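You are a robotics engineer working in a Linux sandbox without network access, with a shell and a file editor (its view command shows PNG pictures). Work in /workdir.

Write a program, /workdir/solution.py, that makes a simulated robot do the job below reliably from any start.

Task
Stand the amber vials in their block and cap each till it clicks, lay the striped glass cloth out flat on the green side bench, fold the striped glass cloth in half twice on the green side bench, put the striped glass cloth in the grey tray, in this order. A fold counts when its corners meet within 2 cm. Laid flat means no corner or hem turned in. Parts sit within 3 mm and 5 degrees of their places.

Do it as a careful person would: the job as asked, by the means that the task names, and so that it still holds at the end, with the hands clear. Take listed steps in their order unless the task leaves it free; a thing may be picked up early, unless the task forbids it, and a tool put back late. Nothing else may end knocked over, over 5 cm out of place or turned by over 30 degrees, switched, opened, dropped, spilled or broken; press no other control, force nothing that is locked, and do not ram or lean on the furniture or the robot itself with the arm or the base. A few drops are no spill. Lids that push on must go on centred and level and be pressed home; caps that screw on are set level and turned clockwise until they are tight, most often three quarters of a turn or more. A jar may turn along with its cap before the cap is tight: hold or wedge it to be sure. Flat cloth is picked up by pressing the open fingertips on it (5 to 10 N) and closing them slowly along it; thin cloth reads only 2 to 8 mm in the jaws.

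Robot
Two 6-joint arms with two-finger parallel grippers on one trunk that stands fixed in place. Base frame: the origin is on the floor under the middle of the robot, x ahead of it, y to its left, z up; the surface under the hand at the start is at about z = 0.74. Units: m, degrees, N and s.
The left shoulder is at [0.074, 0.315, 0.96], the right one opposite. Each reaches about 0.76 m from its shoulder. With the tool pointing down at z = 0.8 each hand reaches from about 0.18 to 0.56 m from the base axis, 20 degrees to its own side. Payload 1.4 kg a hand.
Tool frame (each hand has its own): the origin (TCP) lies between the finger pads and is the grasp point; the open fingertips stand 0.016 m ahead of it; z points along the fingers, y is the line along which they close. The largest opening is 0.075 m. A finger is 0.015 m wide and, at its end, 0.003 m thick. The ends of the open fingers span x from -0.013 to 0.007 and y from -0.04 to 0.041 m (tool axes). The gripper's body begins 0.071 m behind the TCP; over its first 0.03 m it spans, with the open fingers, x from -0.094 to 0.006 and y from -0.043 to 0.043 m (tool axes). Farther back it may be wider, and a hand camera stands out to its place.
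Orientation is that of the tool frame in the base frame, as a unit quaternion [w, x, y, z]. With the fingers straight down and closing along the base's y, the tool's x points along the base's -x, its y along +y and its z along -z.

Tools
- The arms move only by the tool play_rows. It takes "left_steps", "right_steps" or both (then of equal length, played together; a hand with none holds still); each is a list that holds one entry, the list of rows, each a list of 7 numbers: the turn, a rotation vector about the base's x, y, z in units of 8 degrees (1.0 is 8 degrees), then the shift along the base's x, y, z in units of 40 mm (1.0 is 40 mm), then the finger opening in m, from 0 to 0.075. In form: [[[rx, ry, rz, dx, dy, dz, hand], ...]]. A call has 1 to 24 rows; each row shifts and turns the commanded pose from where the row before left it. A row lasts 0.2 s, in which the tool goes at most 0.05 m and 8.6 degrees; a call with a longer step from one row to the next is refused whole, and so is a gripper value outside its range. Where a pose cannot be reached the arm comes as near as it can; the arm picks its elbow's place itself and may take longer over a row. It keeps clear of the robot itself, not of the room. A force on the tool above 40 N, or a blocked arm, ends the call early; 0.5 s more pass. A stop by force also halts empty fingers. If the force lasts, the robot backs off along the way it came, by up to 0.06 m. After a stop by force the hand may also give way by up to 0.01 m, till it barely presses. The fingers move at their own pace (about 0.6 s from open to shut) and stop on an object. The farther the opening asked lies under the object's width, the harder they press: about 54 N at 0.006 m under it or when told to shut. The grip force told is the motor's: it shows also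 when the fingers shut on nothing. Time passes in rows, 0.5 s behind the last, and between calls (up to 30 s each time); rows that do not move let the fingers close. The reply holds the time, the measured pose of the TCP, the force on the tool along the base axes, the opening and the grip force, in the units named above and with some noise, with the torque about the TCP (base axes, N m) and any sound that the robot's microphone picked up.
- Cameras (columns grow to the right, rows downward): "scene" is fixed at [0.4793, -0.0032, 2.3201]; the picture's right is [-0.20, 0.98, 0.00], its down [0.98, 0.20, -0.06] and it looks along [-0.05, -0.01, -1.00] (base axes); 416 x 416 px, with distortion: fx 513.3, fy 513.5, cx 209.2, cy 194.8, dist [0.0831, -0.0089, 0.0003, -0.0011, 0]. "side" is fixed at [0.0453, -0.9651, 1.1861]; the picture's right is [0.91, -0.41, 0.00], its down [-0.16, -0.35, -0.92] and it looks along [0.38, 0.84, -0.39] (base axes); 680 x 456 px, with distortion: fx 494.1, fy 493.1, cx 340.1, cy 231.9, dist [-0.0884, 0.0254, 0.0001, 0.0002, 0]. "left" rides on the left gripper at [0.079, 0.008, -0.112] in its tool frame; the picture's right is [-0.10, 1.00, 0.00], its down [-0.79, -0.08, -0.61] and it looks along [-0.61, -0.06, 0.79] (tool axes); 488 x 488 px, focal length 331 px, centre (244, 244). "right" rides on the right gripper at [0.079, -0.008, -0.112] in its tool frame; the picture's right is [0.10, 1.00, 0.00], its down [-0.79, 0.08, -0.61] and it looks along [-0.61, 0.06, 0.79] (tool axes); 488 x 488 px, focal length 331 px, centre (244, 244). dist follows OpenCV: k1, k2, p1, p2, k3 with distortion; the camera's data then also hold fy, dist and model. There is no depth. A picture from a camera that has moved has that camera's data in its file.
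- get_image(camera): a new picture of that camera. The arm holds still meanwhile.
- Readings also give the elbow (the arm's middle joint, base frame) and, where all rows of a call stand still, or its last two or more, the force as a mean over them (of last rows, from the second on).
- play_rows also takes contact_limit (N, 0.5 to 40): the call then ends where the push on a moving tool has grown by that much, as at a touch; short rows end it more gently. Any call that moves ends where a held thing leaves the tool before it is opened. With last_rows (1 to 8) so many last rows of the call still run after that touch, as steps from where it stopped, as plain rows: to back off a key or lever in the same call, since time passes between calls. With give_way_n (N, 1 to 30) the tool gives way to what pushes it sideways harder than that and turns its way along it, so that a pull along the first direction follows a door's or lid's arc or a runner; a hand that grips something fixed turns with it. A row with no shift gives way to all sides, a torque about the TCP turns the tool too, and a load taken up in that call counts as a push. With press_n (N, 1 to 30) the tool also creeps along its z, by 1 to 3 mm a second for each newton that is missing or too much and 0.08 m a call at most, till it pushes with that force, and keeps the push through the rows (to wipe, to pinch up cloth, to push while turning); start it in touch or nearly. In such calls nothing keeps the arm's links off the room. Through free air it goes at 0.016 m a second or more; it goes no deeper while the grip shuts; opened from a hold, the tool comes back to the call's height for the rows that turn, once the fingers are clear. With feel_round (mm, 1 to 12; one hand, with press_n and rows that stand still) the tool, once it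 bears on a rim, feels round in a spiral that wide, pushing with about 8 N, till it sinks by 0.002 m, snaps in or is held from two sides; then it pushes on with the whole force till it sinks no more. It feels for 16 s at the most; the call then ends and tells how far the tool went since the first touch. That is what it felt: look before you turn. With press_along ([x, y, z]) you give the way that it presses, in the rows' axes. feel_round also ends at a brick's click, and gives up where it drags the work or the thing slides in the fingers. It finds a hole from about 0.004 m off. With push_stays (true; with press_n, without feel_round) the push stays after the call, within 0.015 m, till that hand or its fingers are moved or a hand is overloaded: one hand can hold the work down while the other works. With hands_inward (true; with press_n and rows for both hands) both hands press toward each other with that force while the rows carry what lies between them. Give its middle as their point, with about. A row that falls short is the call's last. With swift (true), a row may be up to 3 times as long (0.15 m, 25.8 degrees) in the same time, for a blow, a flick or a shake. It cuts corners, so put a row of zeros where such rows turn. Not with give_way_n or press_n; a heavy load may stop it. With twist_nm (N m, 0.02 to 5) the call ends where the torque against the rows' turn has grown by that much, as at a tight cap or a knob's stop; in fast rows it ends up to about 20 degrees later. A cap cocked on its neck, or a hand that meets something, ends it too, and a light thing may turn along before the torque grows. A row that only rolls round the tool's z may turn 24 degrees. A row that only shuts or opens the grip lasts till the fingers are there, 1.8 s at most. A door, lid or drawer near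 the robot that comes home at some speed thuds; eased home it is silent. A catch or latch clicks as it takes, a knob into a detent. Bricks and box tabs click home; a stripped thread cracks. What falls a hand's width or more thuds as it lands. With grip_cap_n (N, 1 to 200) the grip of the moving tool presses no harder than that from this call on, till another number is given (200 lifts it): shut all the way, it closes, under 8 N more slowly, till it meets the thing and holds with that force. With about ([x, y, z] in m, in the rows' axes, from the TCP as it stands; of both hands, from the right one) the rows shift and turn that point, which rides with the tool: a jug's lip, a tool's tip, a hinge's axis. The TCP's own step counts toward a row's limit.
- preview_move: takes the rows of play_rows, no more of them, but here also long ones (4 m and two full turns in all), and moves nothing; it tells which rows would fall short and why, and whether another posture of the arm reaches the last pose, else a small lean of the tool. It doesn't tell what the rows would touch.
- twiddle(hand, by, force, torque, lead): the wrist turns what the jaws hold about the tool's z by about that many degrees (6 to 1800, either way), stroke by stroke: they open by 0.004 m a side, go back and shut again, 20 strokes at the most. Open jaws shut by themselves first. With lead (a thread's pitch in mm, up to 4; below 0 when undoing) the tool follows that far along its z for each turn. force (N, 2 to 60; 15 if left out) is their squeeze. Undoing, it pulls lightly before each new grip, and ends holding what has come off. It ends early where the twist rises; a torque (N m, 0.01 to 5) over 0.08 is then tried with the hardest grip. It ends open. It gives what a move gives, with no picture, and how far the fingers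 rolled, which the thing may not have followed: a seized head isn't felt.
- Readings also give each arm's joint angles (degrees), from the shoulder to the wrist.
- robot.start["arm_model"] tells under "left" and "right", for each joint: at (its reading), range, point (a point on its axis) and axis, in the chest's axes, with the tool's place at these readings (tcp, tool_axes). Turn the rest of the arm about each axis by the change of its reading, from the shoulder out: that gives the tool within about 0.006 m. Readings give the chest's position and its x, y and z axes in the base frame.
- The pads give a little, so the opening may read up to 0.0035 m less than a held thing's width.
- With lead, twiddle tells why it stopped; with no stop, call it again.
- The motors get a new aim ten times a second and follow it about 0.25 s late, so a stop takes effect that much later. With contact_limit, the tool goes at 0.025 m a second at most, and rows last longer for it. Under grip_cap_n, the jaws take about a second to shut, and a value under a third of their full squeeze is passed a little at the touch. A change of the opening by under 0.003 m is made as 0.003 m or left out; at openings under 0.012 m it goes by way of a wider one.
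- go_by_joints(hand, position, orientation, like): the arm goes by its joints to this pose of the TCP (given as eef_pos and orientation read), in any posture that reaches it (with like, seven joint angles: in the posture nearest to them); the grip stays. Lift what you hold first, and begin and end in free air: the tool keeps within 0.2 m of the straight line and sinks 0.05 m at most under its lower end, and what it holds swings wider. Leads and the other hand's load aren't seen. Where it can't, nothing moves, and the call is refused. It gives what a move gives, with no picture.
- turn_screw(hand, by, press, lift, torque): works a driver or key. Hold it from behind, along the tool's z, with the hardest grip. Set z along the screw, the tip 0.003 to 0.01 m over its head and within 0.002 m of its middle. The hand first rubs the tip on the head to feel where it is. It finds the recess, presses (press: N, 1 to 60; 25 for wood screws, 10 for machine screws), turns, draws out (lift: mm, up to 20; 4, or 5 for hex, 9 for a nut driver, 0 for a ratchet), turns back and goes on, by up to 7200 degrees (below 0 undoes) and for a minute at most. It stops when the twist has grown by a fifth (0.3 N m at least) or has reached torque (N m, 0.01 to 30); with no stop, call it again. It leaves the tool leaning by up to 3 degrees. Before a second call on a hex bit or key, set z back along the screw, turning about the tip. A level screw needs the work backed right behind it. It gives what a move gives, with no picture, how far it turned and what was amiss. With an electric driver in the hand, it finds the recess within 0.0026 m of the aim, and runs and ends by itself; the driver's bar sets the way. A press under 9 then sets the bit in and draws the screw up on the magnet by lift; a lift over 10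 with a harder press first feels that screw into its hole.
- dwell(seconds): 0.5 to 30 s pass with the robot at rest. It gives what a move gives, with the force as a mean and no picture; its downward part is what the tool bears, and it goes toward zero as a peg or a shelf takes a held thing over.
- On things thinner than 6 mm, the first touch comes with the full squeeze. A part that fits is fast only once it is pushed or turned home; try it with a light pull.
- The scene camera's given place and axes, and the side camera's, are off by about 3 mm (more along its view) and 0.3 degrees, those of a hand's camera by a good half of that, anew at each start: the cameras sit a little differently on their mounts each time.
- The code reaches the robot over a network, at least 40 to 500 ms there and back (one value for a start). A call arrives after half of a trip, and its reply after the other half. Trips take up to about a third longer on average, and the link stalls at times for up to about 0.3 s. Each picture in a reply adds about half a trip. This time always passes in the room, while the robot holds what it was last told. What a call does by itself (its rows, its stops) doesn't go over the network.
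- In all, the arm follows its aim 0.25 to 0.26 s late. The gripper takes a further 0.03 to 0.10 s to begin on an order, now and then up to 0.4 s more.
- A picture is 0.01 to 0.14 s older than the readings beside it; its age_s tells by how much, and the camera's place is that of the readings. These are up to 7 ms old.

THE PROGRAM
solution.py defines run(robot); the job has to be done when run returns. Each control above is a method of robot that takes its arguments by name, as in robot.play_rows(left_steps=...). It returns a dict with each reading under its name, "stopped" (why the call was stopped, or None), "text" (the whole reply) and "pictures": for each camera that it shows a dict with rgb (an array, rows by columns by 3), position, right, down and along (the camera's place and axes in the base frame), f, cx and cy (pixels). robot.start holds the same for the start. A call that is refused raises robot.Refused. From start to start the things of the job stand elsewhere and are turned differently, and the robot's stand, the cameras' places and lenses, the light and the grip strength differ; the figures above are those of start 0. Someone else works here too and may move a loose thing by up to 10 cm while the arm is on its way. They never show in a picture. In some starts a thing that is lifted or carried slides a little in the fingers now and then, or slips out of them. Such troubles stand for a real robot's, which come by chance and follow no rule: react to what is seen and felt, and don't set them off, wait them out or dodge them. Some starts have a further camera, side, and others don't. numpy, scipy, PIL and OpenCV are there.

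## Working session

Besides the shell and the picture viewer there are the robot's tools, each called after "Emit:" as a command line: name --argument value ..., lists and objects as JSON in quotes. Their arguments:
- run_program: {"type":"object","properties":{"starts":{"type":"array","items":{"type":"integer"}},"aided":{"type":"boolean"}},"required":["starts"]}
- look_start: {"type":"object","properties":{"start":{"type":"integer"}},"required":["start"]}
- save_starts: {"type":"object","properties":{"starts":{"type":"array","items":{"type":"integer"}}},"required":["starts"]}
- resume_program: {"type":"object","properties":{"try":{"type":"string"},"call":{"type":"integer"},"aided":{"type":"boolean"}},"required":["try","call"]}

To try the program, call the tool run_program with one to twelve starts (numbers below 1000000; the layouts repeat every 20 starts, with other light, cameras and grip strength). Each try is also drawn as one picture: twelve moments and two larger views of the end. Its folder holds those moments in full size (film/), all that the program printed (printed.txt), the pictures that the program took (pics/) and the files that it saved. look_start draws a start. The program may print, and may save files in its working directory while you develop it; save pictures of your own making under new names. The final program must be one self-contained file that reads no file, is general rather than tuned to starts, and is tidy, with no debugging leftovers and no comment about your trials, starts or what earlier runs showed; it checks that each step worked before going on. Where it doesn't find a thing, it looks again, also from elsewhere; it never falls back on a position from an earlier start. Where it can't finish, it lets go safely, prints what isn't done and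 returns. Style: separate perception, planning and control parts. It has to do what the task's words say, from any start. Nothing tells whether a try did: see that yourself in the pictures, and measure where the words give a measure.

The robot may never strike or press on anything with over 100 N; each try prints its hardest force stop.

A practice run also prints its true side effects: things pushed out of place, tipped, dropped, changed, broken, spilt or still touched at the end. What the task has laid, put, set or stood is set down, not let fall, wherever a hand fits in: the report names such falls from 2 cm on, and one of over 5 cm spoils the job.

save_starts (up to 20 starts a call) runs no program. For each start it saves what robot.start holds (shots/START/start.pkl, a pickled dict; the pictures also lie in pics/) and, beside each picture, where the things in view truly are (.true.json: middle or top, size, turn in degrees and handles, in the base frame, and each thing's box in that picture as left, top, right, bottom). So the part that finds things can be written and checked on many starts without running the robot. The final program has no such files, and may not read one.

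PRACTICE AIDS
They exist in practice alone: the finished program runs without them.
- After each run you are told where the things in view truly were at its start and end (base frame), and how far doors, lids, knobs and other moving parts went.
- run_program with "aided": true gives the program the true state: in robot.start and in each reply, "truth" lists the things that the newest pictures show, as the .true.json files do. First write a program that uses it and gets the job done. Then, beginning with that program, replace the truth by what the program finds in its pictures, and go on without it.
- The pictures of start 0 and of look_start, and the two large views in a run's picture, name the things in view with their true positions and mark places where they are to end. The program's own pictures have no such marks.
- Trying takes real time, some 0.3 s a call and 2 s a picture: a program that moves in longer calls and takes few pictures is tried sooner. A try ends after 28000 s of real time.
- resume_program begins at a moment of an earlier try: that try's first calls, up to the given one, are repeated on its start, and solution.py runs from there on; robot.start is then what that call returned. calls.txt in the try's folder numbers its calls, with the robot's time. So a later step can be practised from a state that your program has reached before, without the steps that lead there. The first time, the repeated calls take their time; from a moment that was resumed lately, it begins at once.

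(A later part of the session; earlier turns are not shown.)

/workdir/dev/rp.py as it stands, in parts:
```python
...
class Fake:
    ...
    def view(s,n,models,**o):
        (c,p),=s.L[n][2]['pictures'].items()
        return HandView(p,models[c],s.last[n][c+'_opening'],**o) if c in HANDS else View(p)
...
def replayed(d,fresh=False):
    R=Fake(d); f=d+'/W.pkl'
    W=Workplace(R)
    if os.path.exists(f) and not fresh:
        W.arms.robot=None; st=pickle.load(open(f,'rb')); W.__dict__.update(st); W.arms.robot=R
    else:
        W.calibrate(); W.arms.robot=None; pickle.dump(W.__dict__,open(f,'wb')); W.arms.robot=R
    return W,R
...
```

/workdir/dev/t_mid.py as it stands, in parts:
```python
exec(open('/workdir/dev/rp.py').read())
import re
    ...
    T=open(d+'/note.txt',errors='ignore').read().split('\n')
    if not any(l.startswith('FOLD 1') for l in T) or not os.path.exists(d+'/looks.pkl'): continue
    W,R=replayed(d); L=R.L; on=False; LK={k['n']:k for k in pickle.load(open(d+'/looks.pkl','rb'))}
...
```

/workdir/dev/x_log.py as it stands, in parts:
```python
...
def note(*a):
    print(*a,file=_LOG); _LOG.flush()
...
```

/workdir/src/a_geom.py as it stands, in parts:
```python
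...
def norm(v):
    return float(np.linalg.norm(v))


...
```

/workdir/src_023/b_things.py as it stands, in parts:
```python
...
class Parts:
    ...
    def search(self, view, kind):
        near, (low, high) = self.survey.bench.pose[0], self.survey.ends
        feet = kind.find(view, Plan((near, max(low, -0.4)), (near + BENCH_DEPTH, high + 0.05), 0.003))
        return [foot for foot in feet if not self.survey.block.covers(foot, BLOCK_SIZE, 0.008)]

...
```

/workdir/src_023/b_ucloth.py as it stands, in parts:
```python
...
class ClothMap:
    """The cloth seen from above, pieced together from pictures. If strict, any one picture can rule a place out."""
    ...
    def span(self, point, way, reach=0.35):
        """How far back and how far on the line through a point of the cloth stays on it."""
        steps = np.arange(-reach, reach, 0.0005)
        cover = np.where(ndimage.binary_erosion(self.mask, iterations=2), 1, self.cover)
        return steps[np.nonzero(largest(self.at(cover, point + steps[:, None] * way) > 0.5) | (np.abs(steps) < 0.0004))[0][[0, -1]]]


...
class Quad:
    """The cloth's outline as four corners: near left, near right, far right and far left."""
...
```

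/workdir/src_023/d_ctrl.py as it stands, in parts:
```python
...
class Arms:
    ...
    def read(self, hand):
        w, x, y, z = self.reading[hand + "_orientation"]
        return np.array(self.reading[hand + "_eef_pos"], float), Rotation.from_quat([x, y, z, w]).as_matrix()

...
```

View /workdir/dev/m0.png

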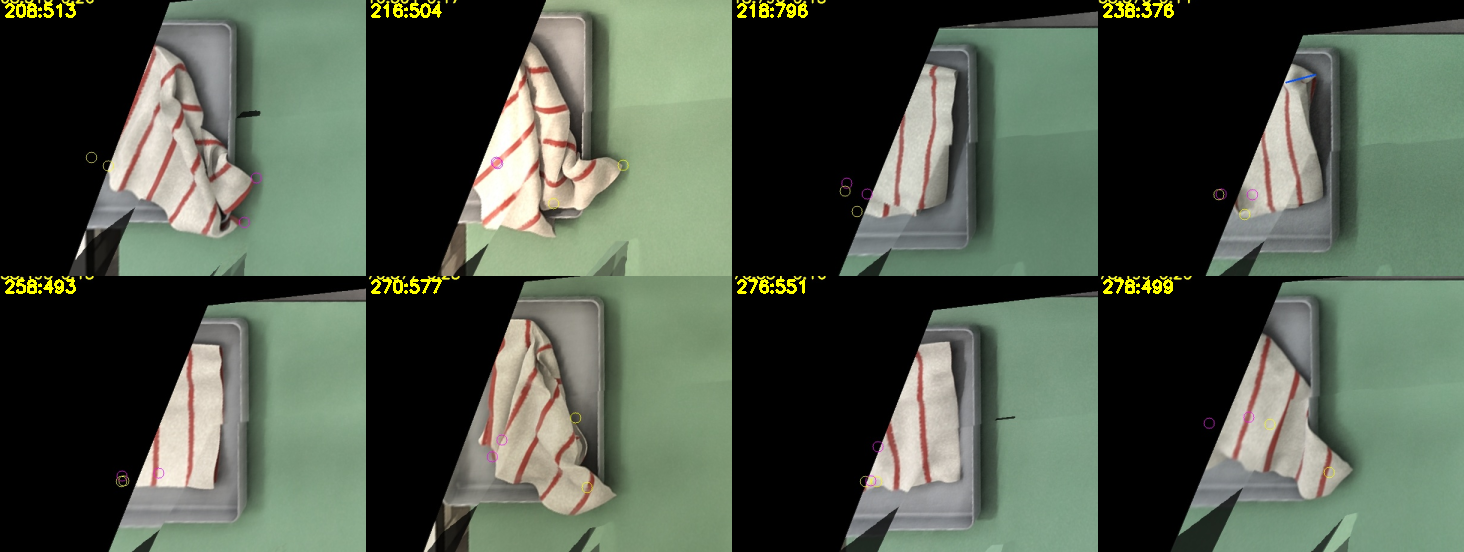

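```bash
cd /workdir; for s in 248 218 238 230 268 270; do echo == $s; grep -n -B7 "^TROUBLE" runs/026_start$s/note.txt | grep -v "^--\|T look\|^[0-9]*-Q" | cut -c1-210 | awk '/FOLD|STOW|AGAIN|PART/{exit} {print}' | head -48; done 2>&1 | head -150
```

```text
== 248
5-tray [ 0.4409 -0.4671 -0.0068] 0 False
6-ROOM [ 0.448 -0.04   0.74 ] [ 0.4409 -0.4671 -0.0068] [0.3918 0.5287 0.0024] 52.3
9-V hang {'side': 0, 'merit': 1.6, 'm': [0.47]}
10-  pressed ('l', array([-1.,  1.,  1.]), array([-68.,  18.]), 11.7, -0.18)
11-  lifted ('l', 0.0)
12:TROUBLE the fingers did not catch the cloth
25-  lay -1.0 top 0.310 run 0.435
28-V edge {'side': -1, 'merit': 1.7, 'm': [0.07, 0.94]}
29-  pressed ('l', array([-1.,  1.,  2.]), array([-55.,  15.]), 16.6, -0.32) ('r', array([ 0., -1., -1.]), array([-20.,  18.]), 12.9, -0.26)
30-  lifted ('l', 0.0137) ('r', 0.0025)
31-   #129 t=195.2 play_rows {'stopped': 'stopped in row 13 (left hand): the held thing left the tool; the commanded pose is now the measured one'}
32:TROUBLE the hands were stopped: stopped in row 13 (left hand): the held thing left the tool; the commanded pose is now the measured one
35-V pair {'side': 0, 'merit': 5.7, 'm': [-0.43, 0.0]}
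36-   #151 t=231.6 play_rows {'left hand out of reach, approached as far as the arm can': "row 12 (row 12: the arm would meet the robot's body; short by 0.016 m and 0.0 degrees)"}
37:TROUBLE the hands were stopped: left hand out of reach, approached as far as the arm can
40-V pair {'side': 0, 'merit': 5.1, 'm': [-0.29, 0.0]}
41-   #168 t=252.4 play_rows {'left hand out of reach, approached as far as the arm can': "row 3 (row 3: the arm would meet the robot's body; short by 0.005 m and 0.0 degrees)"}
42:TROUBLE the hands were stopped: left hand out of reach, approached as far as the arm can
45-V pair {'side': 0, 'merit': 5.4, 'm': [0.0, 0.0]}
46-   #192 t=282.8 play_rows {'left hand out of reach, approached as far as the arm can': "row 1 (row 1: the arm would meet the robot's body; short by 0.004 m and 1.0 degrees)"}
47-  pressed ('l', array([-2.,  1.,  2.]), array([-1., -2.]), 1.0, -0.07) ('r', array([2., 2., 4.]), array([ 6., 18.]), 1.4, -0.01)
48-  lifted ('l', 0.0) ('r', 0.0023)
49:TROUBLE the fingers did not catch the cloth
50-  pressed ('l', array([ 0., -0.,  1.]), array([-1., -2.]), 5.0, -0.07) ('r', array([2., 0., 2.]), array([ 6., 18.]), 6.6, -0.02)
53-V pair {'side': 0, 'merit': 6.9, 'm': [0.0, 0.0]}
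54-  pressed ('l', array([ 0., -1.,  2.]), array([-2., -8.]), 15.5, -0.06) ('r', array([-1., -1., -3.]), array([-34.,  18.]), 9.7, -0.06)
55-  lifted ('l', 0.0) ('r', 0.0122)
56:TROUBLE the fingers did not catch the cloth
57-  pressed ('l', array([ 0., -1.,  2.]), array([-2., -8.]), 9.4, 0.0) ('r', array([-1., -2., -1.]), array([-34.,  18.]), 8.2, -0.06)
60-V pair {'side': 0, 'merit': 5.1, 'm': [-0.8, 0.0]}
61-   #246 t=358.0 play_rows {'left hand out of reach, approached as far as the arm can': "row 3 (row 3: the arm would meet the robot's body; short by 0.003 m and 0.0 degrees)"}
62:TROUBLE the hands were stopped: left hand out of reach, approached as far as the arm can
65-V pair {'side': 0, 'merit': 4.9, 'm': [0.0, 0.0]}
66-   #265 t=381.1 play_rows {'left hand out of reach, approached as far as the arm can': "row 3 (row 3: the arm would meet the robot's body; short by 0.005 m and 0.0 degrees)"}
67:TROUBLE the hands were stopped: left hand out of reach, approached as far as the arm can
70-V pair {'side': 0, 'merit': 6.6, 'm': [0.0, 0.0]}
71-   #289 t=410.6 play_rows {'left hand out of reach, approached as far as the arm can': "row 1 (row 1: the arm would meet the robot's body; short by 0.003 m and 1.0 degrees)"}
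72-  pressed ('l', array([-1.,  0.,  1.]), array([-1., -3.]), 1.1, -0.02) ('r', array([1., 2., 1.]), array([-60.,  18.]), 1.6, 0.02)
73-  lifted ('l', 0.0004) ('r', 0.0118)
74-   #294 t=419.4 play_rows {'stopped': 'stopped in row 11 (right hand): the held thing left the tool; the commanded pose is now the measured one'}
75:TROUBLE the hands were stopped: stopped in row 11 (right hand): the held thing left the tool; the commanded pose is now the measured one
102-  pressed ('l', array([-2.,  0., -0.]), array([47., 23.]), 10.1, -0.05) ('r', array([ 1., -1., -1.]), array([-45.,  18.]), 8.7, -0.17)
103-  lifted ('l', 0.0025) ('r', 0.0027)
104-  taut 0.452 0.429
105-  lay 1.0 top 0.310 run 0.375
106-  pressed ('l', array([  1., -11.,   1.]), array([48., 26.]), 9.9, 0.01) ('r', array([-1., 11., -1.]), array([-48.,  12.]), 8.0, -0.01)
109:TROUBLE spread 
186-T under # 663 t None [[461,-17,745],[455,-4,750],[490,-79,749],[411,-3,754]] 0.21 top 0.774 d01,32,03,12,02,13 15 109 52 82 68 44
== 218
26-  pressed ('l', array([-2., -9., -0.]), array([-51.,  28.]), 6.8, -0.01) ('r', array([2., 9., 2.]), array([-45.,  33.]), 6.5, -0.02)
29-V edge {'side': 1, 'merit': 3.9, 'm': [0.93, 0.77]}
30-  pressed ('l', array([-1., -1.,  2.]), array([-57.,  18.]), 14.4, -0.26) ('r', array([0., 0., 2.]), array([42., 18.]), 12.3, 0.29)
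31-  lifted ('l', 0.0026) ('r', 0.0021)
32-   #131 t=227.5 play_rows {'stopped': 'stopped in row 13 (right hand): the held thing left the tool; the commanded pose is now the measured one'}
33:TROUBLE the hands were stopped: stopped in row 13 (right hand): the held thing left the tool; the commanded pose is now the measured one
105-  lay 1.0 top 0.310 run 0.420
106-  pressed ('l', array([ 3., -6.,  1.]), array([41., 36.]), 9.2, 0.05) ('r', array([ 4.,  1., -0.]), array([-45.,  34.]), 7.5, -0.01)
109-V edge {'side': 1, 'merit': 1.7, 'm': [0.95, 0.0]}
110-  pressed ('l', array([0., 0., 3.]), array([-45.,  18.]), 14.4, -0.33) ('r', array([ 1., -0.,  2.]), array([70., 18.]), 11.9, 0.3)
111-   #441 t=777.7 play_rows {'stopped': 'stopped in row 3 (right hand): the held thing left the tool; the commanded pose is now the measured one'}
112:TROUBLE the hands were stopped: stopped in row 3 (right hand): the held thing left the tool; the commanded pose is now the measured one
113-  pressed ('l', array([ 3., -3.,  4.]), array([41., 36.]), 9.0, 0.05) ('r', array([5., 3., 2.]), array([-45.,  34.]), 12.2, -0.01)
116:TROUBLE spread 
== 238
24-  taut 0.438 0.420
25-  lay 1.0 top 0.310 run 0.420
28-V edge {'side': 1, 'merit': 4.3, 'm': [0.94, 0.92]}
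29-  pressed ('l', array([0., 0., 2.]), array([-53.,  18.]), 13.6, -0.29) ('r', array([-3., -1.,  1.]), array([44., 18.]), 13.3, 0.1)
30-   #132 t=233.7 play_rows {'stopped': 'stopped in row 3 (right hand): the held thing left the tool; the commanded pose is now the measured one'}
31:TROUBLE the hands were stopped: stopped in row 3 (right hand): the held thing left the tool; the commanded pose is now the measured one
44-  pressed ('l', array([0., 0., 3.]), array([-40.,  18.]), 16.8, -0.35) ('r', array([-1., -1.,  1.]), array([35., 18.]), 11.4, 0.23)
45-  lifted ('l', 0.0035) ('r', 0.0018)
46-  taut 0.429 0.414
47-  lay -1.0 top 0.310 run 0.420
48-  pressed ('l', array([ 1., -6.,  3.]), array([-50.,   0.]), 8.5, 0.01) ('r', array([6., 7., 2.]), array([40.,  0.]), 9.4, 0.01)
51:TROUBLE spread 
145-V edge {'side': -1, 'merit': 1.2, 'm': [0.57, 0.0]}
146-  pressed ('l', array([ 0., -1., -1.]), array([ 8., 19.]), 10.2, -0.09) ('r', array([-1.,  0., -1.]), array([39., 18.]), 10.8, 0.2)
147-  lifted ('l', 0.0028) ('r', 0.0046)
148-  taut 0.431 0.413
149-  lay 1.0 top 0.310 run 0.420
152:TROUBLE spread 
== 230
19-  lay 1.0 top 0.310 run 0.375
20-  pressed ('l', array([ -1., -12.,  -2.]), array([46., 18.]), 4.7, -0.08) ('r', array([ 1., 13.,  2.]), array([-40.,  19.]), 6.7, 0.1)
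23-V edge {'side': 1, 'merit': 3.8, 'm': [0.93, 0.69]}
24-  pressed ('l', array([0., 1., 0.]), array([-32.,  18.]), 14.7, -0.26) ('r', array([-1., -0., 21.]), array([-0., 18.]), 31.3, -0.74)
25-  lifted ('l', 0.0023) ('r', 0.0)
26:TROUBLE the fingers did not catch the cloth
206-   #396 t=611.0 play_rows {'stops so far': '2, the hardest at 40 N'}
207-   #397 t=615.8 play_rows {'stops so far': '2, the hardest at 40 N'}
208-   #398 t=617.0 play_rows {'stops so far': '2, the hardest at 40 N'}
209-   #399 t=618.3 play_rows {'stops so far': '2, the hardest at 40 N'}
210-   #400 t=620.7 play_rows {'left hand out of reach, approached as far as the arm can': 'row 9 (row 9: joint 4 at its end (1 is at the shoulder); short by 0.011 m and 0.0 degrees)', 'stops so far': '2, the h
211-   #401 t=621.6 go_by_joints {'stops so far': '2, the hardest at 40 N'}
212-   #402 t=622.5 go_by_joints {'stops so far': '2, the hardest at 40 N'}
213:TROUBLE spread the hands were stopped: left hand out of reach, approached as far as the arm can
== 268
39-  pressed ('l', array([ 1., -1.,  0.]), array([40., 29.]), 10.3, 0.19) ('r', array([-1., -0., -2.]), array([-43.,  18.]), 10.8, -0.14)
40-  lifted ('l', 0.0024) ('r', 0.0027)
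41-  taut 0.443 0.417
42-  lay 1.0 top 0.310 run 0.375
43-  pressed ('l', array([  3., -12.,   1.]), array([44., 26.]), 6.4, -0.04) ('r', array([ 1., 10., -1.]), array([-45.,  12.]), 6.5, 0.01)
46:TROUBLE spread 
128-V pair {'side': 0, 'merit': 3.3, 'm': [-0.06, -0.19]}
129-  pressed ('l', array([4., 0., 3.]), array([-82.,  48.]), 8.5, -0.12) ('r', array([ 1.,  2., -1.]), array([78., 18.]), 10.7, 0.28)
130-  lifted ('l', 0.003) ('r', 0.0027)
131-  taut 0.365 0.344
132-  lay -1.0 top 0.310 run 0.435
133-   #457 t=755.7 play_rows {'left hand out of reach, approached as far as the arm can': 'row 13 (row 13: joint 4 at its end (1 is at the shoulder); short by 0.007 m and 3.0 degrees)'}
134:TROUBLE spread the hands were stopped: left hand out of reach, approached as far as the arm can
== 270
11-   #55 t=83.3 play_rows {'stopped': 'stopped in row 7 (left hand): the held thing left the tool; the commanded pose is now the measured one'}
12-  lifted ('l', 0.0025)
15-V pair {'side': 0, 'merit': 7.2, 'm': [0.0, 0.0]}
16-  pressed ('l', array([-2., -0., -4.]), array([49., 18.]), 9.0, 0.17) ('r', array([-1., -1.,  1.]), array([ 3., -8.]), 12.5, 0.14)
17-  lifted ('l', 0.0027) ('r', 0.0)
18:TROUBLE the fingers did not catch the cloth
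19-  pressed ('l', array([-3.,  0., -3.]), array([49., 18.]), 5.1, 0.02) ('r', array([-3., -2.,  1.]), array([ 3., -8.]), 11.3, 0.02)
22-V pair {'side': 0, 'merit': 7.3, 'm': [0.0, 0.0]}
23-  pressed ('l', array([-2.,  0., -3.]), array([54., 18.]), 11.7, 0.3) ('r', array([-0., -0.,  1.]), array([-6., -9.]), 15.4, -0.3)
24-  lifted ('l', 0.0027) ('r', 0.0)
25:TROUBLE the fingers did not catch the cloth
```

```bash
cd /workdir; cat > dev/t_x.py <<'E'
import pickle,glob,numpy as np
for d in sorted(glob.glob('/workdir/runs/02[2356]_start*')):
    L=pickle.load(open(d+'/log.pkl','rb'))
    for n,(c,k,r) in enumerate(L):
        s=r.get('stopped') or ''
        if 'held thing' in s:
            h='left' if 'left hand' in s else 'right'; p=[q for q in L[:n] if h+'_opening' in q[2]][-1][2]; nx=[q for q in L[n+1:n+5] if h+'_opening' in q[2]]
            print(d[-12:],n,h[0],s[11:18],'op',p[h+'_opening'],'->',r[h+'_opening'],[q[2][h+'_opening'] for q in nx][:2],'z %.3f'%r[h+'_eef_pos'][2],'cmd',k[h+'_steps'][0][0][6],k[h+'_steps'][0][-1][6])
        for a in r:
            if 'out of reach' in a:
                h=a.split()[0]; print(d[-12:],n,'REACH',h[0],r[a][8:60],r[h+'_eef_pos'],r[h+'_joint angles'])
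E
python3 dev/t_x.py | cut -c1-220
```

```text
022_start140 72 r row 5 ( op 0.0445 -> 0.0112 [0.0112, 0.0112] z 0.761 cmd 0.038571 0.0
022_start140 245 l row 3 ( op 0.0 -> 0.0 [0.0, 0.0] z 0.775 cmd 0.0 0.0
022_start140 366 l row 3 ( op 0.0013 -> 0.0008 [0.0008, 0.0008] z 0.773 cmd 0.0 0.0
022_start141 497 r row 8 ( op 0.0597 -> 0.006 [0.006, 0.0024] z 0.760 cmd 0.053333 0.0
022_start141 522 l row 8 ( op 0.0594 -> 0.0063 [0.0027, 0.0027] z 0.759 cmd 0.053333 0.0
022_start142 245 l row 7 ( op 0.05 -> 0.0101 [0.0063, 0.0024] z 0.762 cmd 0.04375 0.0
022_start142 482 l row 10  op 0.0696 -> 0.0063 [0.0063, 0.0063] z 0.764 cmd 0.063636 0.0
022_start143 79 REACH l ow 2: the arm would meet the robot's body; short by  [0.2562, 0.0665, 0.7609] [47.9, 30.5, 0.0, 120.0, 24.7, 90.2, 15.4]
022_start143 136 r row 3 ( op 0.0 -> 0.0 [0.0, 0.0] z 0.778 cmd 0.0 0.0
022_start143 461 REACH l ow 2: the arm would meet the robot's body; short by  [0.2879, -0.0465, 0.7884] [56.8, 35.7, 0.0, 102.7, 27.5, 102.0, 51.0]
022_start143 464 REACH l ow 2: the arm would meet the other arm; short by 0.0 [0.2894, -0.0459, 0.8227] [56.6, 31.4, 0.0, 100.7, 33.1, 101.9, 50.9]
022_start144 451 REACH l ow 1: the arm would meet the robot's body; short by  [0.3205, -0.0533, 0.7645] [57.6, 40.9, 0.0, 101.3, 20.4, 112.7, 54.6]
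022_start144 456 REACH l ow 3: the arm would meet the other arm; short by 0.0 [0.3211, -0.0344, 0.8229] [55.7, 29.9, 0.0, 104.7, 25.0, 110.2, 46.4]
022_start145 347 REACH r ow 1: the arm can't take that pose from this posture [0.405, 0.0214, 0.7718] [44.2, 40.3, 0.0, 103.2, 6.0, 98.7, 20.0]
022_start146 256 r row 10  op 0.0016 -> 0.0 [0.0, 0.0] z 0.970 cmd 0.0 0.0
022_start146 417 l row 3 ( op 0.0 -> 0.0 [0.0, 0.0] z 0.775 cmd 0.0 0.0
022_start147 324 REACH l ow 2: the arm would meet the robot's body; short by  [0.1998, 0.2292, 0.7602] [26.9, 17.6, 0.0, 145.8, 23.1, 88.9, -4.3]
022_start149 130 r row 2 ( op 0.0015 -> 0.0004 [0.0004, 0.0004] z 0.773 cmd 0.0 0.0
022_start149 207 l row 7 ( op 0.0067 -> 0.0 [0.0, 0.0] z 1.099 cmd 0.0 0.0
022_start149 447 r row 7 ( op 0.05 -> 0.0063 [0.0063, 0.0063] z 0.762 cmd 0.04375 0.0
022_start149 478 l row 8 ( op 0.0599 -> 0.0059 [0.003, 0.003] z 0.764 cmd 0.053333 0.0
022_start150 196 r row 7 ( op 0.0499 -> 0.0052 [0.0052, 0.0052] z 0.762 cmd 0.04375 0.0
022_start153 67 r row 7 ( op 0.0496 -> 0.0063 [0.0063, 0.0022] z 0.758 cmd 0.04375 0.0
022_start153 93 r row 4 ( op 0.0448 -> 0.02 [0.0189, 0.0189] z 0.757 cmd 0.038571 0.0
022_start153 115 r row 3 ( op 0.0448 -> 0.0255 [0.0255, 0.0255] z 0.756 cmd 0.038571 0.0
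022_start158 125 l row 3 ( op 0.0038 -> 0.0 [0.0, 0.0] z 0.775 cmd 0.0 0.0
023_start160 413 l row 4 ( op 0.0 -> 0.0 [0.0, 0.0] z 0.774 cmd 0.0 0.0
023_start162 303 r row 3 ( op 0.0401 -> 0.0204 [0.0204, 0.0204] z 0.761 cmd 0.033333 0.0
023_start162 754 REACH r ow 1: the arm can't take that pose from this posture [0.4437, -0.2423, 0.7611] [6.6, 37.2, 0.0, 107.3, 30.1, 71.0, -81.5]
023_start163 775 r row 3 ( op 0.0 -> 0.0 [0.0, 0.0] z 0.781 cmd 0.0 0.0
023_start166 788 r row 3 ( op 0.0 -> 0.0 [0.0, 0.0] z 0.780 cmd 0.0 0.0
023_start168 657 r row 2 ( op 0.0449 -> 0.0307 [0.0307, 0.0307] z 0.762 cmd 0.038571 0.0
023_start168 720 REACH r ow 1: the arm can't take that pose from this posture [0.3216, -0.2607, 0.7785] [-4.1, 16.4, 0.0, 139.4, 22.8, 85.2, 92.8]
023_start168 739 l row 2 ( op 0.0 -> 0.0 [0.0, 0.0] z 0.775 cmd 0.0 0.0
023_start170 193 REACH l row 17: the arm would meet the robot's body; short b [0.3131, 0.0659, 0.8583] [57.7, 8.8, 0.0, 132.7, 12.7, 133.8, 56.0]
023_start170 196 REACH l ow 3: the arm would meet the robot's body; short by  [0.3125, 0.0676, 0.8603] [57.6, 8.3, 0.0, 132.7, 13.4, 133.8, 55.9]
023_start171 466 l row 3 ( op 0.0 -> 0.0 [0.0, 0.0] z 0.778 cmd 0.0 0.0
023_start171 591 REACH l ow 1: the arm would meet the robot's body; short by  [0.2734, 0.0719, 0.7613] [45.0, 30.2, 0.0, 120.1, 24.0, 93.7, 29.2]
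023_start173 600 l row 3 ( op 0.0446 -> 0.0259 [0.0259, 0.0259] z 0.759 cmd 0.038571 0.0
023_start173 846 l row 4 ( op 0.04 -> 0.0112 [0.014, 0.0115] z 0.761 cmd 0.033333 0.0
023_start176 634 r row 4 ( op 0.0498 -> 0.0255 [0.0228, 0.0027] z 0.756 cmd 0.04375 0.0Traceback (most recent call last):
  File "/workdir/dev/t_x.py", line 3, in <module>
    L=pickle.load(open(d+'/log.pkl','rb'))
                  ~~~~^^^^^^^^^^^^^^^^^^^
FileNotFoundError: [Errno 2] No such file or directory: '/workdir/runs/025_start169/log.pkl'
```

```bash
cd /workdir; sed -i 's/02\[2356\]/026/' dev/t_x.py; python3 dev/t_x.py | cut -c1-200
```

```text
026_start208 75 REACH r ow 2: the arm would meet the robot's body; short by  [0.2796, -0.2038, 0.7616] [22.1, 14.8, 0.0, 145.3, 6.6, 86.4, -4.8]
026_start208 322 r row 6 ( op 0.0609 -> 0.0218 [0.0187, 0.0065] z 0.767 cmd 0.055111 0.0
026_start216 237 r row 9 ( op 0.0747 -> 0.012 [0.012, 0.0054] z 0.758 cmd 0.068182 0.0
026_start216 282 r row 7 ( op 0.0744 -> 0.0267 [0.0267, 0.0126] z 0.756 cmd 0.068182 0.0
026_start218 131 r row 13  op 0.0021 -> 0.0 [0.0, 0.0] z 1.113 cmd 0.0 0.0
026_start218 355 l row 3 ( op 0.0507 -> 0.0299 [0.0299, 0.013] z 0.759 cmd 0.04375 0.0
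026_start218 441 r row 3 ( op 0.0 -> 0.0 [0.0, 0.0] z 0.777 cmd 0.0 0.0
026_start218 687 r row 5 ( op 0.0447 -> 0.0081 [0.0081, 0.0031] z 0.759 cmd 0.03825 0.0
026_start230 56 l row 7 ( op 0.0502 -> 0.0053 [0.0069, 0.002] z 0.757 cmd 0.04375 0.0
026_start230 400 REACH l ow 9: joint 4 at its end (1 is at the shoulder); sho [0.2969, 0.2297, 1.0406] [16.4, 2.8, 0.0, 87.3, 87.1, 93.9, 15.8]
026_start238 132 r row 3 ( op 0.0014 -> 0.0003 [0.0003, 0.0003] z 0.777 cmd 0.0 0.0
026_start238 384 r row 5 ( op 0.0497 -> 0.0189 [0.0189, 0.0032] z 0.763 cmd 0.04375 0.0
026_start238 541 r row 8 ( op 0.0623 -> 0.0066 [0.0066, 0.0028] z 0.760 cmd 0.055111 0.0
026_start248 95 REACH r ow 2: the arm would meet the robot's body; short by  [0.3041, -0.0189, 0.7659] [48.4, 30.5, 0.0, 118.8, 12.5, 97.6, 36.8]
026_start248 129 l row 13  op 0.0137 -> 0.0 [0.0, 0.0] z 1.118 cmd 0.0 0.0
026_start248 151 REACH l row 12: the arm would meet the robot's body; short b [0.2183, 0.0959, 0.8237] [54.7, 17.7, 0.0, 122.1, 40.9, 92.0, -7.0]
026_start248 168 REACH l ow 3: the arm would meet the robot's body; short by  [0.2289, 0.0957, 0.7594] [42.1, 21.9, 0.0, 135.7, 22.8, 92.0, 85.7]
026_start248 192 REACH l ow 1: the arm would meet the robot's body; short by  [0.2042, 0.1843, 0.7558] [32.0, 18.4, 0.0, 144.4, 20.1, 90.8, 32.7]
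026_start248 246 REACH l ow 3: the arm would meet the robot's body; short by  [0.229, 0.0806, 0.7583] [52.4, 30.8, 0.0, 121.4, 28.2, 91.9, 7.6]
026_start248 265 REACH l ow 3: the arm would meet the robot's body; short by  [0.2238, 0.09, 0.7579] [49.3, 28.3, 0.0, 125.6, 26.2, 91.8, 23.8]
026_start248 289 REACH l ow 1: the arm would meet the robot's body; short by  [0.2053, 0.1968, 0.7557] [28.6, 18.5, 0.0, 144.9, 20.5, 90.2, 29.4]
026_start248 294 r row 11  op 0.0118 -> 0.0 [0.0, 0.0] z 1.028 cmd 0.0 0.0
026_start248 441 l row 6 ( op 0.0479 -> 0.0107 [0.0126, 0.0105] z 0.759 cmd 0.04375 0.0
026_start248 632 r row 6 ( op 0.0745 -> 0.0328 [0.0328, 0.0092] z 0.768 cmd 0.068182 0.0
026_start250 161 l row 2 ( op 0.0481 -> 0.0509 [0.0481, 0.0481] z 0.758 cmd 0.05 0.05
026_start250 206 r row 6 ( op 0.0603 -> 0.0194 [0.0194, 0.0106] z 0.764 cmd 0.055111 0.0
026_start250 265 r row 8 ( op 0.0749 -> 0.0212 [0.0214, 0.0047] z 0.764 cmd 0.068182 0.0
026_start250 322 r row 9 ( op 0.0747 -> 0.0126 [0.0124, 0.011] z 0.764 cmd 0.068182 0.0
026_start258 154 r row 6 ( op 0.0494 -> 0.0114 [0.0114, 0.0114] z 0.758 cmd 0.04375 0.0
026_start258 180 r row 6 ( op 0.0612 -> 0.0201 [0.0201, 0.0042] z 0.760 cmd 0.055111 0.0
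026_start258 235 r row 5 ( op 0.0623 -> 0.0262 [0.0262, 0.0118] z 0.760 cmd 0.055111 0.0
026_start268 199 r row 7 ( op 0.0498 -> 0.0066 [0.0066, 0.0066] z 0.762 cmd 0.04375 0.0
026_start268 225 r row 7 ( op 0.0744 -> 0.0258 [0.0258, 0.0039] z 0.768 cmd 0.068182 0.0
026_start268 457 REACH l row 13: joint 4 at its end (1 is at the shoulder); s [0.2861, 0.1309, 1.0345] [34.7, 9.5, 0.0, 81.1, 87.1, 94.6, 32.9]
026_start270 55 l row 7 ( op 0.05 -> 0.0037 [0.007, 0.0025] z 0.757 cmd 0.04375 0.0
026_start270 249 l row 7 ( op 0.0498 -> 0.0067 [0.0067, 0.0067] z 0.758 cmd 0.04375 0.0
026_start278 176 l row 7 ( op 0.0497 -> 0.0066 [0.0066, 0.0066] z 0.761 cmd 0.04375 0.0
026_start278 309 r row 6 ( op 0.0616 -> 0.0199 [0.0199, 0.0042] z 0.761 cmd 0.055111 0.0
```

```bash
cd /workdir; cat > dev/t_flat.py <<'E'
import re,sys,glob,numpy as np
def C(l): return np.array(eval(re.search(r'\[\[.*\]\]',l).group(0)),float)
out=[]
for run in sys.argv[1:]:
  for d in sorted(glob.glob('/workdir/runs/%s_start*'%run)):
    L=open(d+'/note.txt',errors='ignore').read().split('\n')
    for a,b in zip(L,L[1:]):
        if a.startswith('T look') and '[[' in a and b.startswith('Q ') and float(b.split()[1])>.93:
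            c=C(a); D=lambda i,j:np.linalg.norm((c[i]-c[j])[:2]); v=[float(x) for x in re.findall(r'-?\d+\.?\d*',b)]
            if min(v[5:9])>.5: out.append((min(v[5:9]),'%s #%s a%.2f m%.2f sides %s b%d d%d %s| true %d %d %d %d diag %d %d top %s open %s'%(d[-3:],a.split()[3],v[0],min(v[5:9]),np.array(v[1:5],int),v[9],v[10],'F' if 'flat' in b else ' ',D(0,3),D(1,2),D(0,1),D(3,2),D(0,2),D(1,3),a.split('top ')[1][2:5],a.split()[7])))
for m,s in sorted(out): print(s)
E
python3 dev/t_flat.py 023 026
```

```text
208 #175 a0.99 m0.51 sides [472 328 458 324] b19 d2  | true 471 455 310 331 diag 577 548 top 75  open 0.99
178 #425 a0.98 m0.52 sides [463 314 466 330] b13 d6  | true 468 465 321 334 diag 576 563 top 754 open 0.98
169 #422 a0.97 m0.54 sides [460 323 450 327] b21 d8  | true 447 464 323 309 diag 574 534 top 755 open 0.97
169 #475 a0.94 m0.55 sides [462 305 449 328] b20 d38  | true 443 466 306 311 diag 573 524 top 769 open 0.93
169 #554 a0.97 m0.55 sides [460 311 450 332] b22 d12  | true 448 464 310 312 diag 576 527 top 756 open 0.96
171 #432 a0.98 m0.55 sides [469 322 459 321] b14 d11  | true 456 471 320 324 diag 569 560 top 753 open 0.97
166 #803 a0.96 m0.56 sides [441 328 462 314] b18 d3  | true 442 456 301 336 diag 560 539 top 754 open 0.95
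169 #528 a0.97 m0.56 sides [460 317 450 330] b22 d11  | true 446 465 315 311 diag 578 526 top 756 open 0.96
166 #526 a0.99 m0.57 sides [460 322 462 334] b15 d4  | true 460 453 317 328 diag 570 547 top 756 open 0.99
169 #449 a0.98 m0.58 sides [458 323 452 331] b21 d4  | true 448 463 323 313 diag 574 535 top 756 open 0.98
170 #343 a0.97 m0.58 sides [458 328 454 322] b24 d18  | true 455 461 327 312 diag 575 541 top 769 open 0.97
169 #396 a0.98 m0.59 sides [467 325 455 326] b17 d6  | true 447 466 327 312 diag 570 544 top 755 open 0.97
169 #502 a0.97 m0.59 sides [462 317 449 329] b21 d6  | true 446 466 316 310 diag 577 528 top 76  open 0.97
268 #157 a0.96 m0.60 sides [458 301 466 330] b25 d20  | true 460 467 331 304 diag 576 547 top 759 open 0.96
170 #371 a0.98 m0.61 sides [462 326 454 323] b39 d4  | true 455 466 327 309 diag 577 541 top 753 open 0.97
178 #452 a0.98 m0.62 sides [462 317 466 328] b14 d3 F| true 464 466 322 331 diag 576 560 top 753 open 0.97
163 #481 a0.98 m0.63 sides [451 320 471 324] b14 d6 F| true 442 469 322 321 diag 571 543 top 754 open 0.96
169 #580 a0.97 m0.63 sides [458 318 452 326] b18 d6  | true 447 461 316 307 diag 577 522 top 756 open 0.96
166 #553 a1.00 m0.64 sides [464 330 458 330] b12 d5 F| true 467 449 319 332 diag 570 553 top 753 open 0.98
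270 #243 a0.97 m0.67 sides [462 320 466 326] b8 d10 F| true 468 466 322 326 diag 578 558 top 753 open 0.98
166 #831 a0.99 m0.69 sides [468 334 454 334] b14 d8 F| true 470 448 316 329 diag 570 551 top 751 open 0.97
166 #498 a1.00 m0.70 sides [469 329 461 333] b15 d6  | true 469 453 313 330 diag 578 545 top 757 open 0.98
168 #854 a0.97 m0.71 sides [462 329 470 322] b7 d5 F| true 459 467 327 329 diag 580 554 top 753 open 0.96
278 #171 a0.98 m0.72 sides [466 328 459 320] b10 d2 F| true 464 469 328 310 diag 574 555 top 753 open 0.97
162 #444 a0.98 m0.75 sides [466 319 478 320] b9 d11 F| true 474 466 316 324 diag 579 557 top 752 open 0.96
171 #666 a0.97 m0.75 sides [464 317 466 323] b14 d8 F| true 465 465 309 324 diag 579 545 top 754 open 0.96
166 #782 a0.98 m0.76 sides [460 333 462 321] b17 d4  | true 460 454 307 330 diag 571 543 top 751 open 0.96
171 #459 a0.99 m0.76 sides [466 326 474 320] b8 d4 F| true 474 468 327 322 diag 579 564 top 752 open 0.98
171 #687 a0.97 m0.81 sides [458 320 468 318] b11 d3 F| true 460 465 315 320 diag 575 546 top 753 open 0.96
216 #155 a1.00 m0.82 sides [464 329 473 334] b7 d5 F| true 470 463 331 331 diag 577 567 top 749 open 0.98
230 #186 a0.97 m0.83 sides [460 322 474 324] b10 d9 F| true 473 464 321 328 diag 566 573 top 749 open 0.96
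162 #418 a0.97 m0.84 sides [462 324 474 314] b14 d5  | true 470 463 324 317 diag 568 563 top 753 open 0.97
258 #147 a0.97 m0.85 sides [464 329 460 331] b9 d12 F| true 454 470 331 327 diag 565 570 top 75  open 0.97
162 #742 a0.98 m0.86 sides [466 330 472 320] b8 d4 F| true 469 462 321 323 diag 577 554 top 753 open 0.97
276 #210 a0.97 m0.86 sides [460 315 475 329] b10 d4  | true 467 459 316 323 diag 579 546 top 76  open 0.96
250 #129 a0.95 m0.88 sides [464 314 468 324] b16 d36  | true 470 469 314 328 diag 573 564 top 768 open 0.96
250 #178 a0.98 m0.89 sides [456 322 476 324] b8 d3 F| true 475 459 322 331 diag 575 564 top 751 open 0.98
250 #157 a0.98 m0.90 sides [462 329 466 326] b7 d4 F| true 470 467 325 331 diag 578 565 top 753 open 0.98
162 #298 a0.99 m0.93 sides [466 328 476 328] b9 d4 F| true 474 466 329 326 diag 579 566 top 75  open 0.97
```

```bash
cd /workdir; cat > dev/maps.py <<'E'
# maps.py RUN...: caches the cloth maps that follow the folds and the stow in dev/cache
exec(open('/workdir/dev/rp.py').read())
os.makedirs('/workdir/dev/cache',exist_ok=True)
for run in sys.argv[1:]:
  for d in sorted(glob.glob('/workdir/runs/%s_start*'%run)):
    T=open(d+'/note.txt',errors='ignore').read().split('\n')
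    if not any(l.startswith('FOLD 1') for l in T) or not os.path.exists(d+'/looks.pkl'): continue
    W,R=replayed(d); on=None; LK={k['n']:k for k in pickle.load(open(d+'/looks.pkl','rb'))}
    for l in T:
        if l.startswith(('FOLD 1','FOLD 2','STOW')): on=l[:6].replace(' ','').strip('{')[:5]
        if on and l.startswith('TROUBLE'): on=None
        if on and l.startswith('T look') and '[[' in l:
            n=int(l.split()[3]); k=LK[n]; W.survey.tray.pose=k['tray']; W.survey.block.pose=k['block']
            V=[R.view(n,W.models) for n in k['ns']]; m=ClothMap(V,W.survey,in_tray=on.startswith('STOW')); st=dict(m.__dict__,survey=None)
            pickle.dump((st,k['C']),open('/workdir/dev/cache/%s_%s_%s_%d.pkl'%(on,run,d[-3:],n),'wb')); on=None
E
time python3 dev/maps.py 023 026; ls dev/cache | wc -l
cat > dev/t_q1.py <<'E'
exec(open('/workdir/dev/rp.py').read())
out=[]
for f in sorted(glob.glob('/workdir/dev/cache/%s*'%sys.argv[1])):
    st,C=pickle.load(open(f,'rb')); m=ClothMap.__new__(ClothMap); m.__dict__.update(st); q=Quad(m); C=C*1e3
    pairs=((0,1),(3,2))+(((0,3),(1,2),(0,2),(1,3)) if sys.argv[1]!='FOLD1' else ())
    e=max(norm(C[i]-C[j]) for i,j in pairs); e2=max(norm((C[i]-C[j])[:2]) for i,j in pairs)
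    a,b=m.span(q.centre,q.left); W=[np.ptp(m.span(q.centre+u*q.left,q.ahead)) for u in (b-.02,b-.06,(a+b)/2,a+.06,a+.02)]
    c,d=m.span(q.centre,q.ahead); S=np.array([m.span(q.centre+u*q.ahead,q.left) for u in (c+.02,(c+d)/2,d-.02)])
    out.append((e,'%s e %3d %3d W %s L %s skew %s size %s m %s b%d d%d'%(f.split('/')[-1][10:-4],e,e2,np.round(np.array(W)*1e3).astype(int),np.round(np.ptp(S,axis=1)*1e3).astype(int),np.round((S[2]-S[0])*1e3).astype(int),np.round(np.array(q.size)*1e3).astype(int),np.round(q.matches[2:],2),q.bulge*1e3,q.dent*1e3)))
for e,s in sorted(out): print(s)
E
python3 dev/t_q1.py FOLD1; python3 dev/t_q1.py FOLD2
```

```text
68
216_177 e   6   6 W [166 165 168 166 165] L [476 476 480] skew [-2  2] size [171 480] m [0.92 0.94] b7 d3
178_474 e   8   5 W [168 167 170 167 165] L [474 474 478] skew [-3  1] size [173 478] m [0.89 0.94] b11 d3
258_174 e  10   5 W [168 167 168 166 167] L [473 474 477] skew [-2  2] size [172 477] m [0.85 0.92] b8 d3
278_196 e  10  10 W [161 162 166 167 167] L [476 476 476] skew [-3 -3] size [171 480] m [0.92 0.82] b12 d6
250_199 e  12  12 W [161 163 166 166 166] L [473 475 474] skew [-4 -3] size [171 478] m [0.95 0.92] b9 d5
166_576 e  17  16 W [164 162 166 161 162] L [475 476 476] skew [0 1] size [168 478] m [0.93 0.83] b13 d3
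276_240 e  18   8 W [165 165 167 167 165] L [473 476 482] skew [-6  4] size [175 482] m [0.92 0.91] b11 d8
162_788 e  18  14 W [168 164 151 154 159] L [476 479 477] skew [3 4] size [195 484] m [-0.37  0.71] b13 d10
166_854 e  22  21 W [166 164 165 162 162] L [475 474 470] skew [ 3 -3] size [170 480] m [0.81 0.88] b10 d5
171_712 e  23  15 W [164 162 161 164 165] L [473 475 481] skew [-6  3] size [171 478] m [0.82 0.89] b14 d9
162_465 e  23  23 W [165 165 168 166 164] L [478 482 483] skew [-2  2] size [173 486] m [0.57 0.55] b15 d4
168_877 e  29  28 W [155 155 169 169 165] L [471 479 488] skew [-5 12] size [172 488] m [0.81 0.64] b11 d3
173_866 e  30  29 W [164 164 165 166 160] L [470 472 475] skew [1 5] size [171 480] m [0.67 0.92] b9 d4
163_503 e  31  28 W [164 160 173 168 172] L [477 477 478] skew [-1  0] size [173 484] m [0.93 0.85] b6 d5
208_204 e  33  33 W [164 167 170 165 166] L [476 479 479] skew [-4 -1] size [177 484] m [0.93 0.88] b8 d1
270_269 e  38  38 W [164 166 167 177 181] L [473 481 437] skew [ -7 -43] size [201 490] m [-0.39  0.8 ] b17 d12
238_535 e  40  38 W [157 163 181 179 180] L [473 474 458] skew [  1 -15] size [185 479] m [0.9  0.19] b18 d4
218_487 e  47  38 W [153 158 166 175 173] L [468 477 396] skew [ 13 -60] size [180 484] m [-0.25  0.68] b22 d13
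160_832 e  54  54 W [165 163 168 166 166] L [472 470 472] skew [-7 -7] size [174 477] m [0.81 0.58] b7 d3
230_209 e  57  57 W [168 168 170 178 143] L [475 488 394] skew [ 18 -62] size [207 492] m [0.   0.66] b43 d8
238_232 e  68  65 W [182 176 169 168 167] L [468 478 411] skew [52 -6] size [200 482] m [0.89 0.18] b10 d13
248_461 e  75  75 W [162 162 179 182 183] L [468 473 475] skew [-5  3] size [189 477] m [0.94 0.89] b14 d5
171_507 e  77  77 W [163 163 163 151 147] L [472 481 485] skew [-5  8] size [171 485] m [0.92 0.78] b11 d1
268_219 e  98  98 W [163 162 173 179 177] L [479 478 478] skew [-1 -2] size [184 480] m [0.48 0.91] b8 d7
162_323 e 328 328 W [ 48 124 225 311 258] L [218 384 248] skew [-25   6] size [324 438] m [0.94 0.  ] b49 d59
258_363 e  17  12 W [179 177 176 173 172] L [232 239 242] skew [-13  -3] size [179 246] m [0.89 0.86] b7 d0
178_500 e  26  18 W [176 172 172 175 175] L [239 238 238] skew [-3 -5] size [183 243] m [0.66 0.91] b10 d3
166_603 e  28  24 W [174 171 170 163 165] L [242 237 239] skew [13 10] size [187 253] m [-0.09  0.83] b5 d1
163_530 e  32  25 W [178 175 175 174 178] L [238 239 238] skew [3 3] size [181 242] m [0.67 0.89] b7 d5
166_883 e  39  33 W [174 169 168 168 169] L [238 240 236] skew [ 0 -2] size [181 246] m [-0.03  0.2 ] b11 d2
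168_906 e  42  39 W [161 171 175 174 176] L [237 240 246] skew [ 1 10] size [178 246] m [0.93 0.44] b9 d2
208_399 e  49  49 W [189 181 175 174 171] L [227 242 238] skew [-13  -2] size [189 253] m [0.85 0.34] b18 d5
218_677 e  50  44 W [118 164 171 175 182] L [209 253 232] skew [ 4 27] size [195 260] m [-0.15  0.48] b20 d8
270_455 e  52  52 W [168 183 185 182 185] L [246 250 259] skew [-5  9] size [197 259] m [-0.1   0.64] b18 d2
276_430 e  56  56 W [169 168 184 157 156] L [229 240 139] skew [86 -4] size [192 248] m [0.73 0.84] b24 d6
160_862 e  59  58 W [173 172 172 169 166] L [238 240 239] skew [-3 -3] size [174 243] m [0.51 0.91] b7 d1
230_235 e  60  59 W [163 158 162 159 121] L [224 221 193] skew [30 -1] size [171 225] m [0.   0.43] b23 d2
250_400 e  62  62 W [152 180 168 156 133] L [214 255 244] skew [-43 -13] size [183 270] m [0.69 0.25] b33 d3
162_492 e  65  65 W [174 169 167 167 165] L [239 243 243] skew [ 7 11] size [177 250] m [0.36 0.89] b8 d1
162_820 e  66  60 W [156 154 153 163 158] L [249 251 241] skew [17  8] size [180 260] m [-0.27  0.42] b13 d7
278_386 e  68  68 W [169 185 184 171 161] L [226 243 250] skew [-29  -5] size [187 254] m [0.77 0.51] b15 d1
238_258 e  70  70 W [207 205 194 180 168] L [212 231 220] skew [-13  -6] size [210 246] m [0.04 0.14] b20 d0
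171_533 e  77  77 W [173 171 168 164 157] L [237 242 246] skew [-5  4] size [173 247] m [0.54 0.97] b6 d1
248_654 e 109 109 W [166 177 158 161 169] L [197 203 207] skew [-3  8] size [190 211] m [0.3 0. ] b17 d6
173_893 e 113 113 W [175 172 174 171 164] L [244 245 246] skew [ 8 10] size [177 253] m [0.06 0.62] b8 d1
216_359 e 132 132 W [147 175 162 156 154] L [240 267 221] skew [ -7 -26] size [182 272] m [0.55 0.  ] b30 d4
268_394 e 192 192 W [166 216 175 159 111] L [196 250 237] skew [-97 -56] size [230 298] m [0.59 0.59] b57 d12
171_745 e 242 242 W [183 171 171 173 141] L [213 277 219] skew [45 51] size [235 290] m [ 0.34 -0.22] b9 d5
real	1m14.213s
user	1m3.649s
sys	0m5.172s
```

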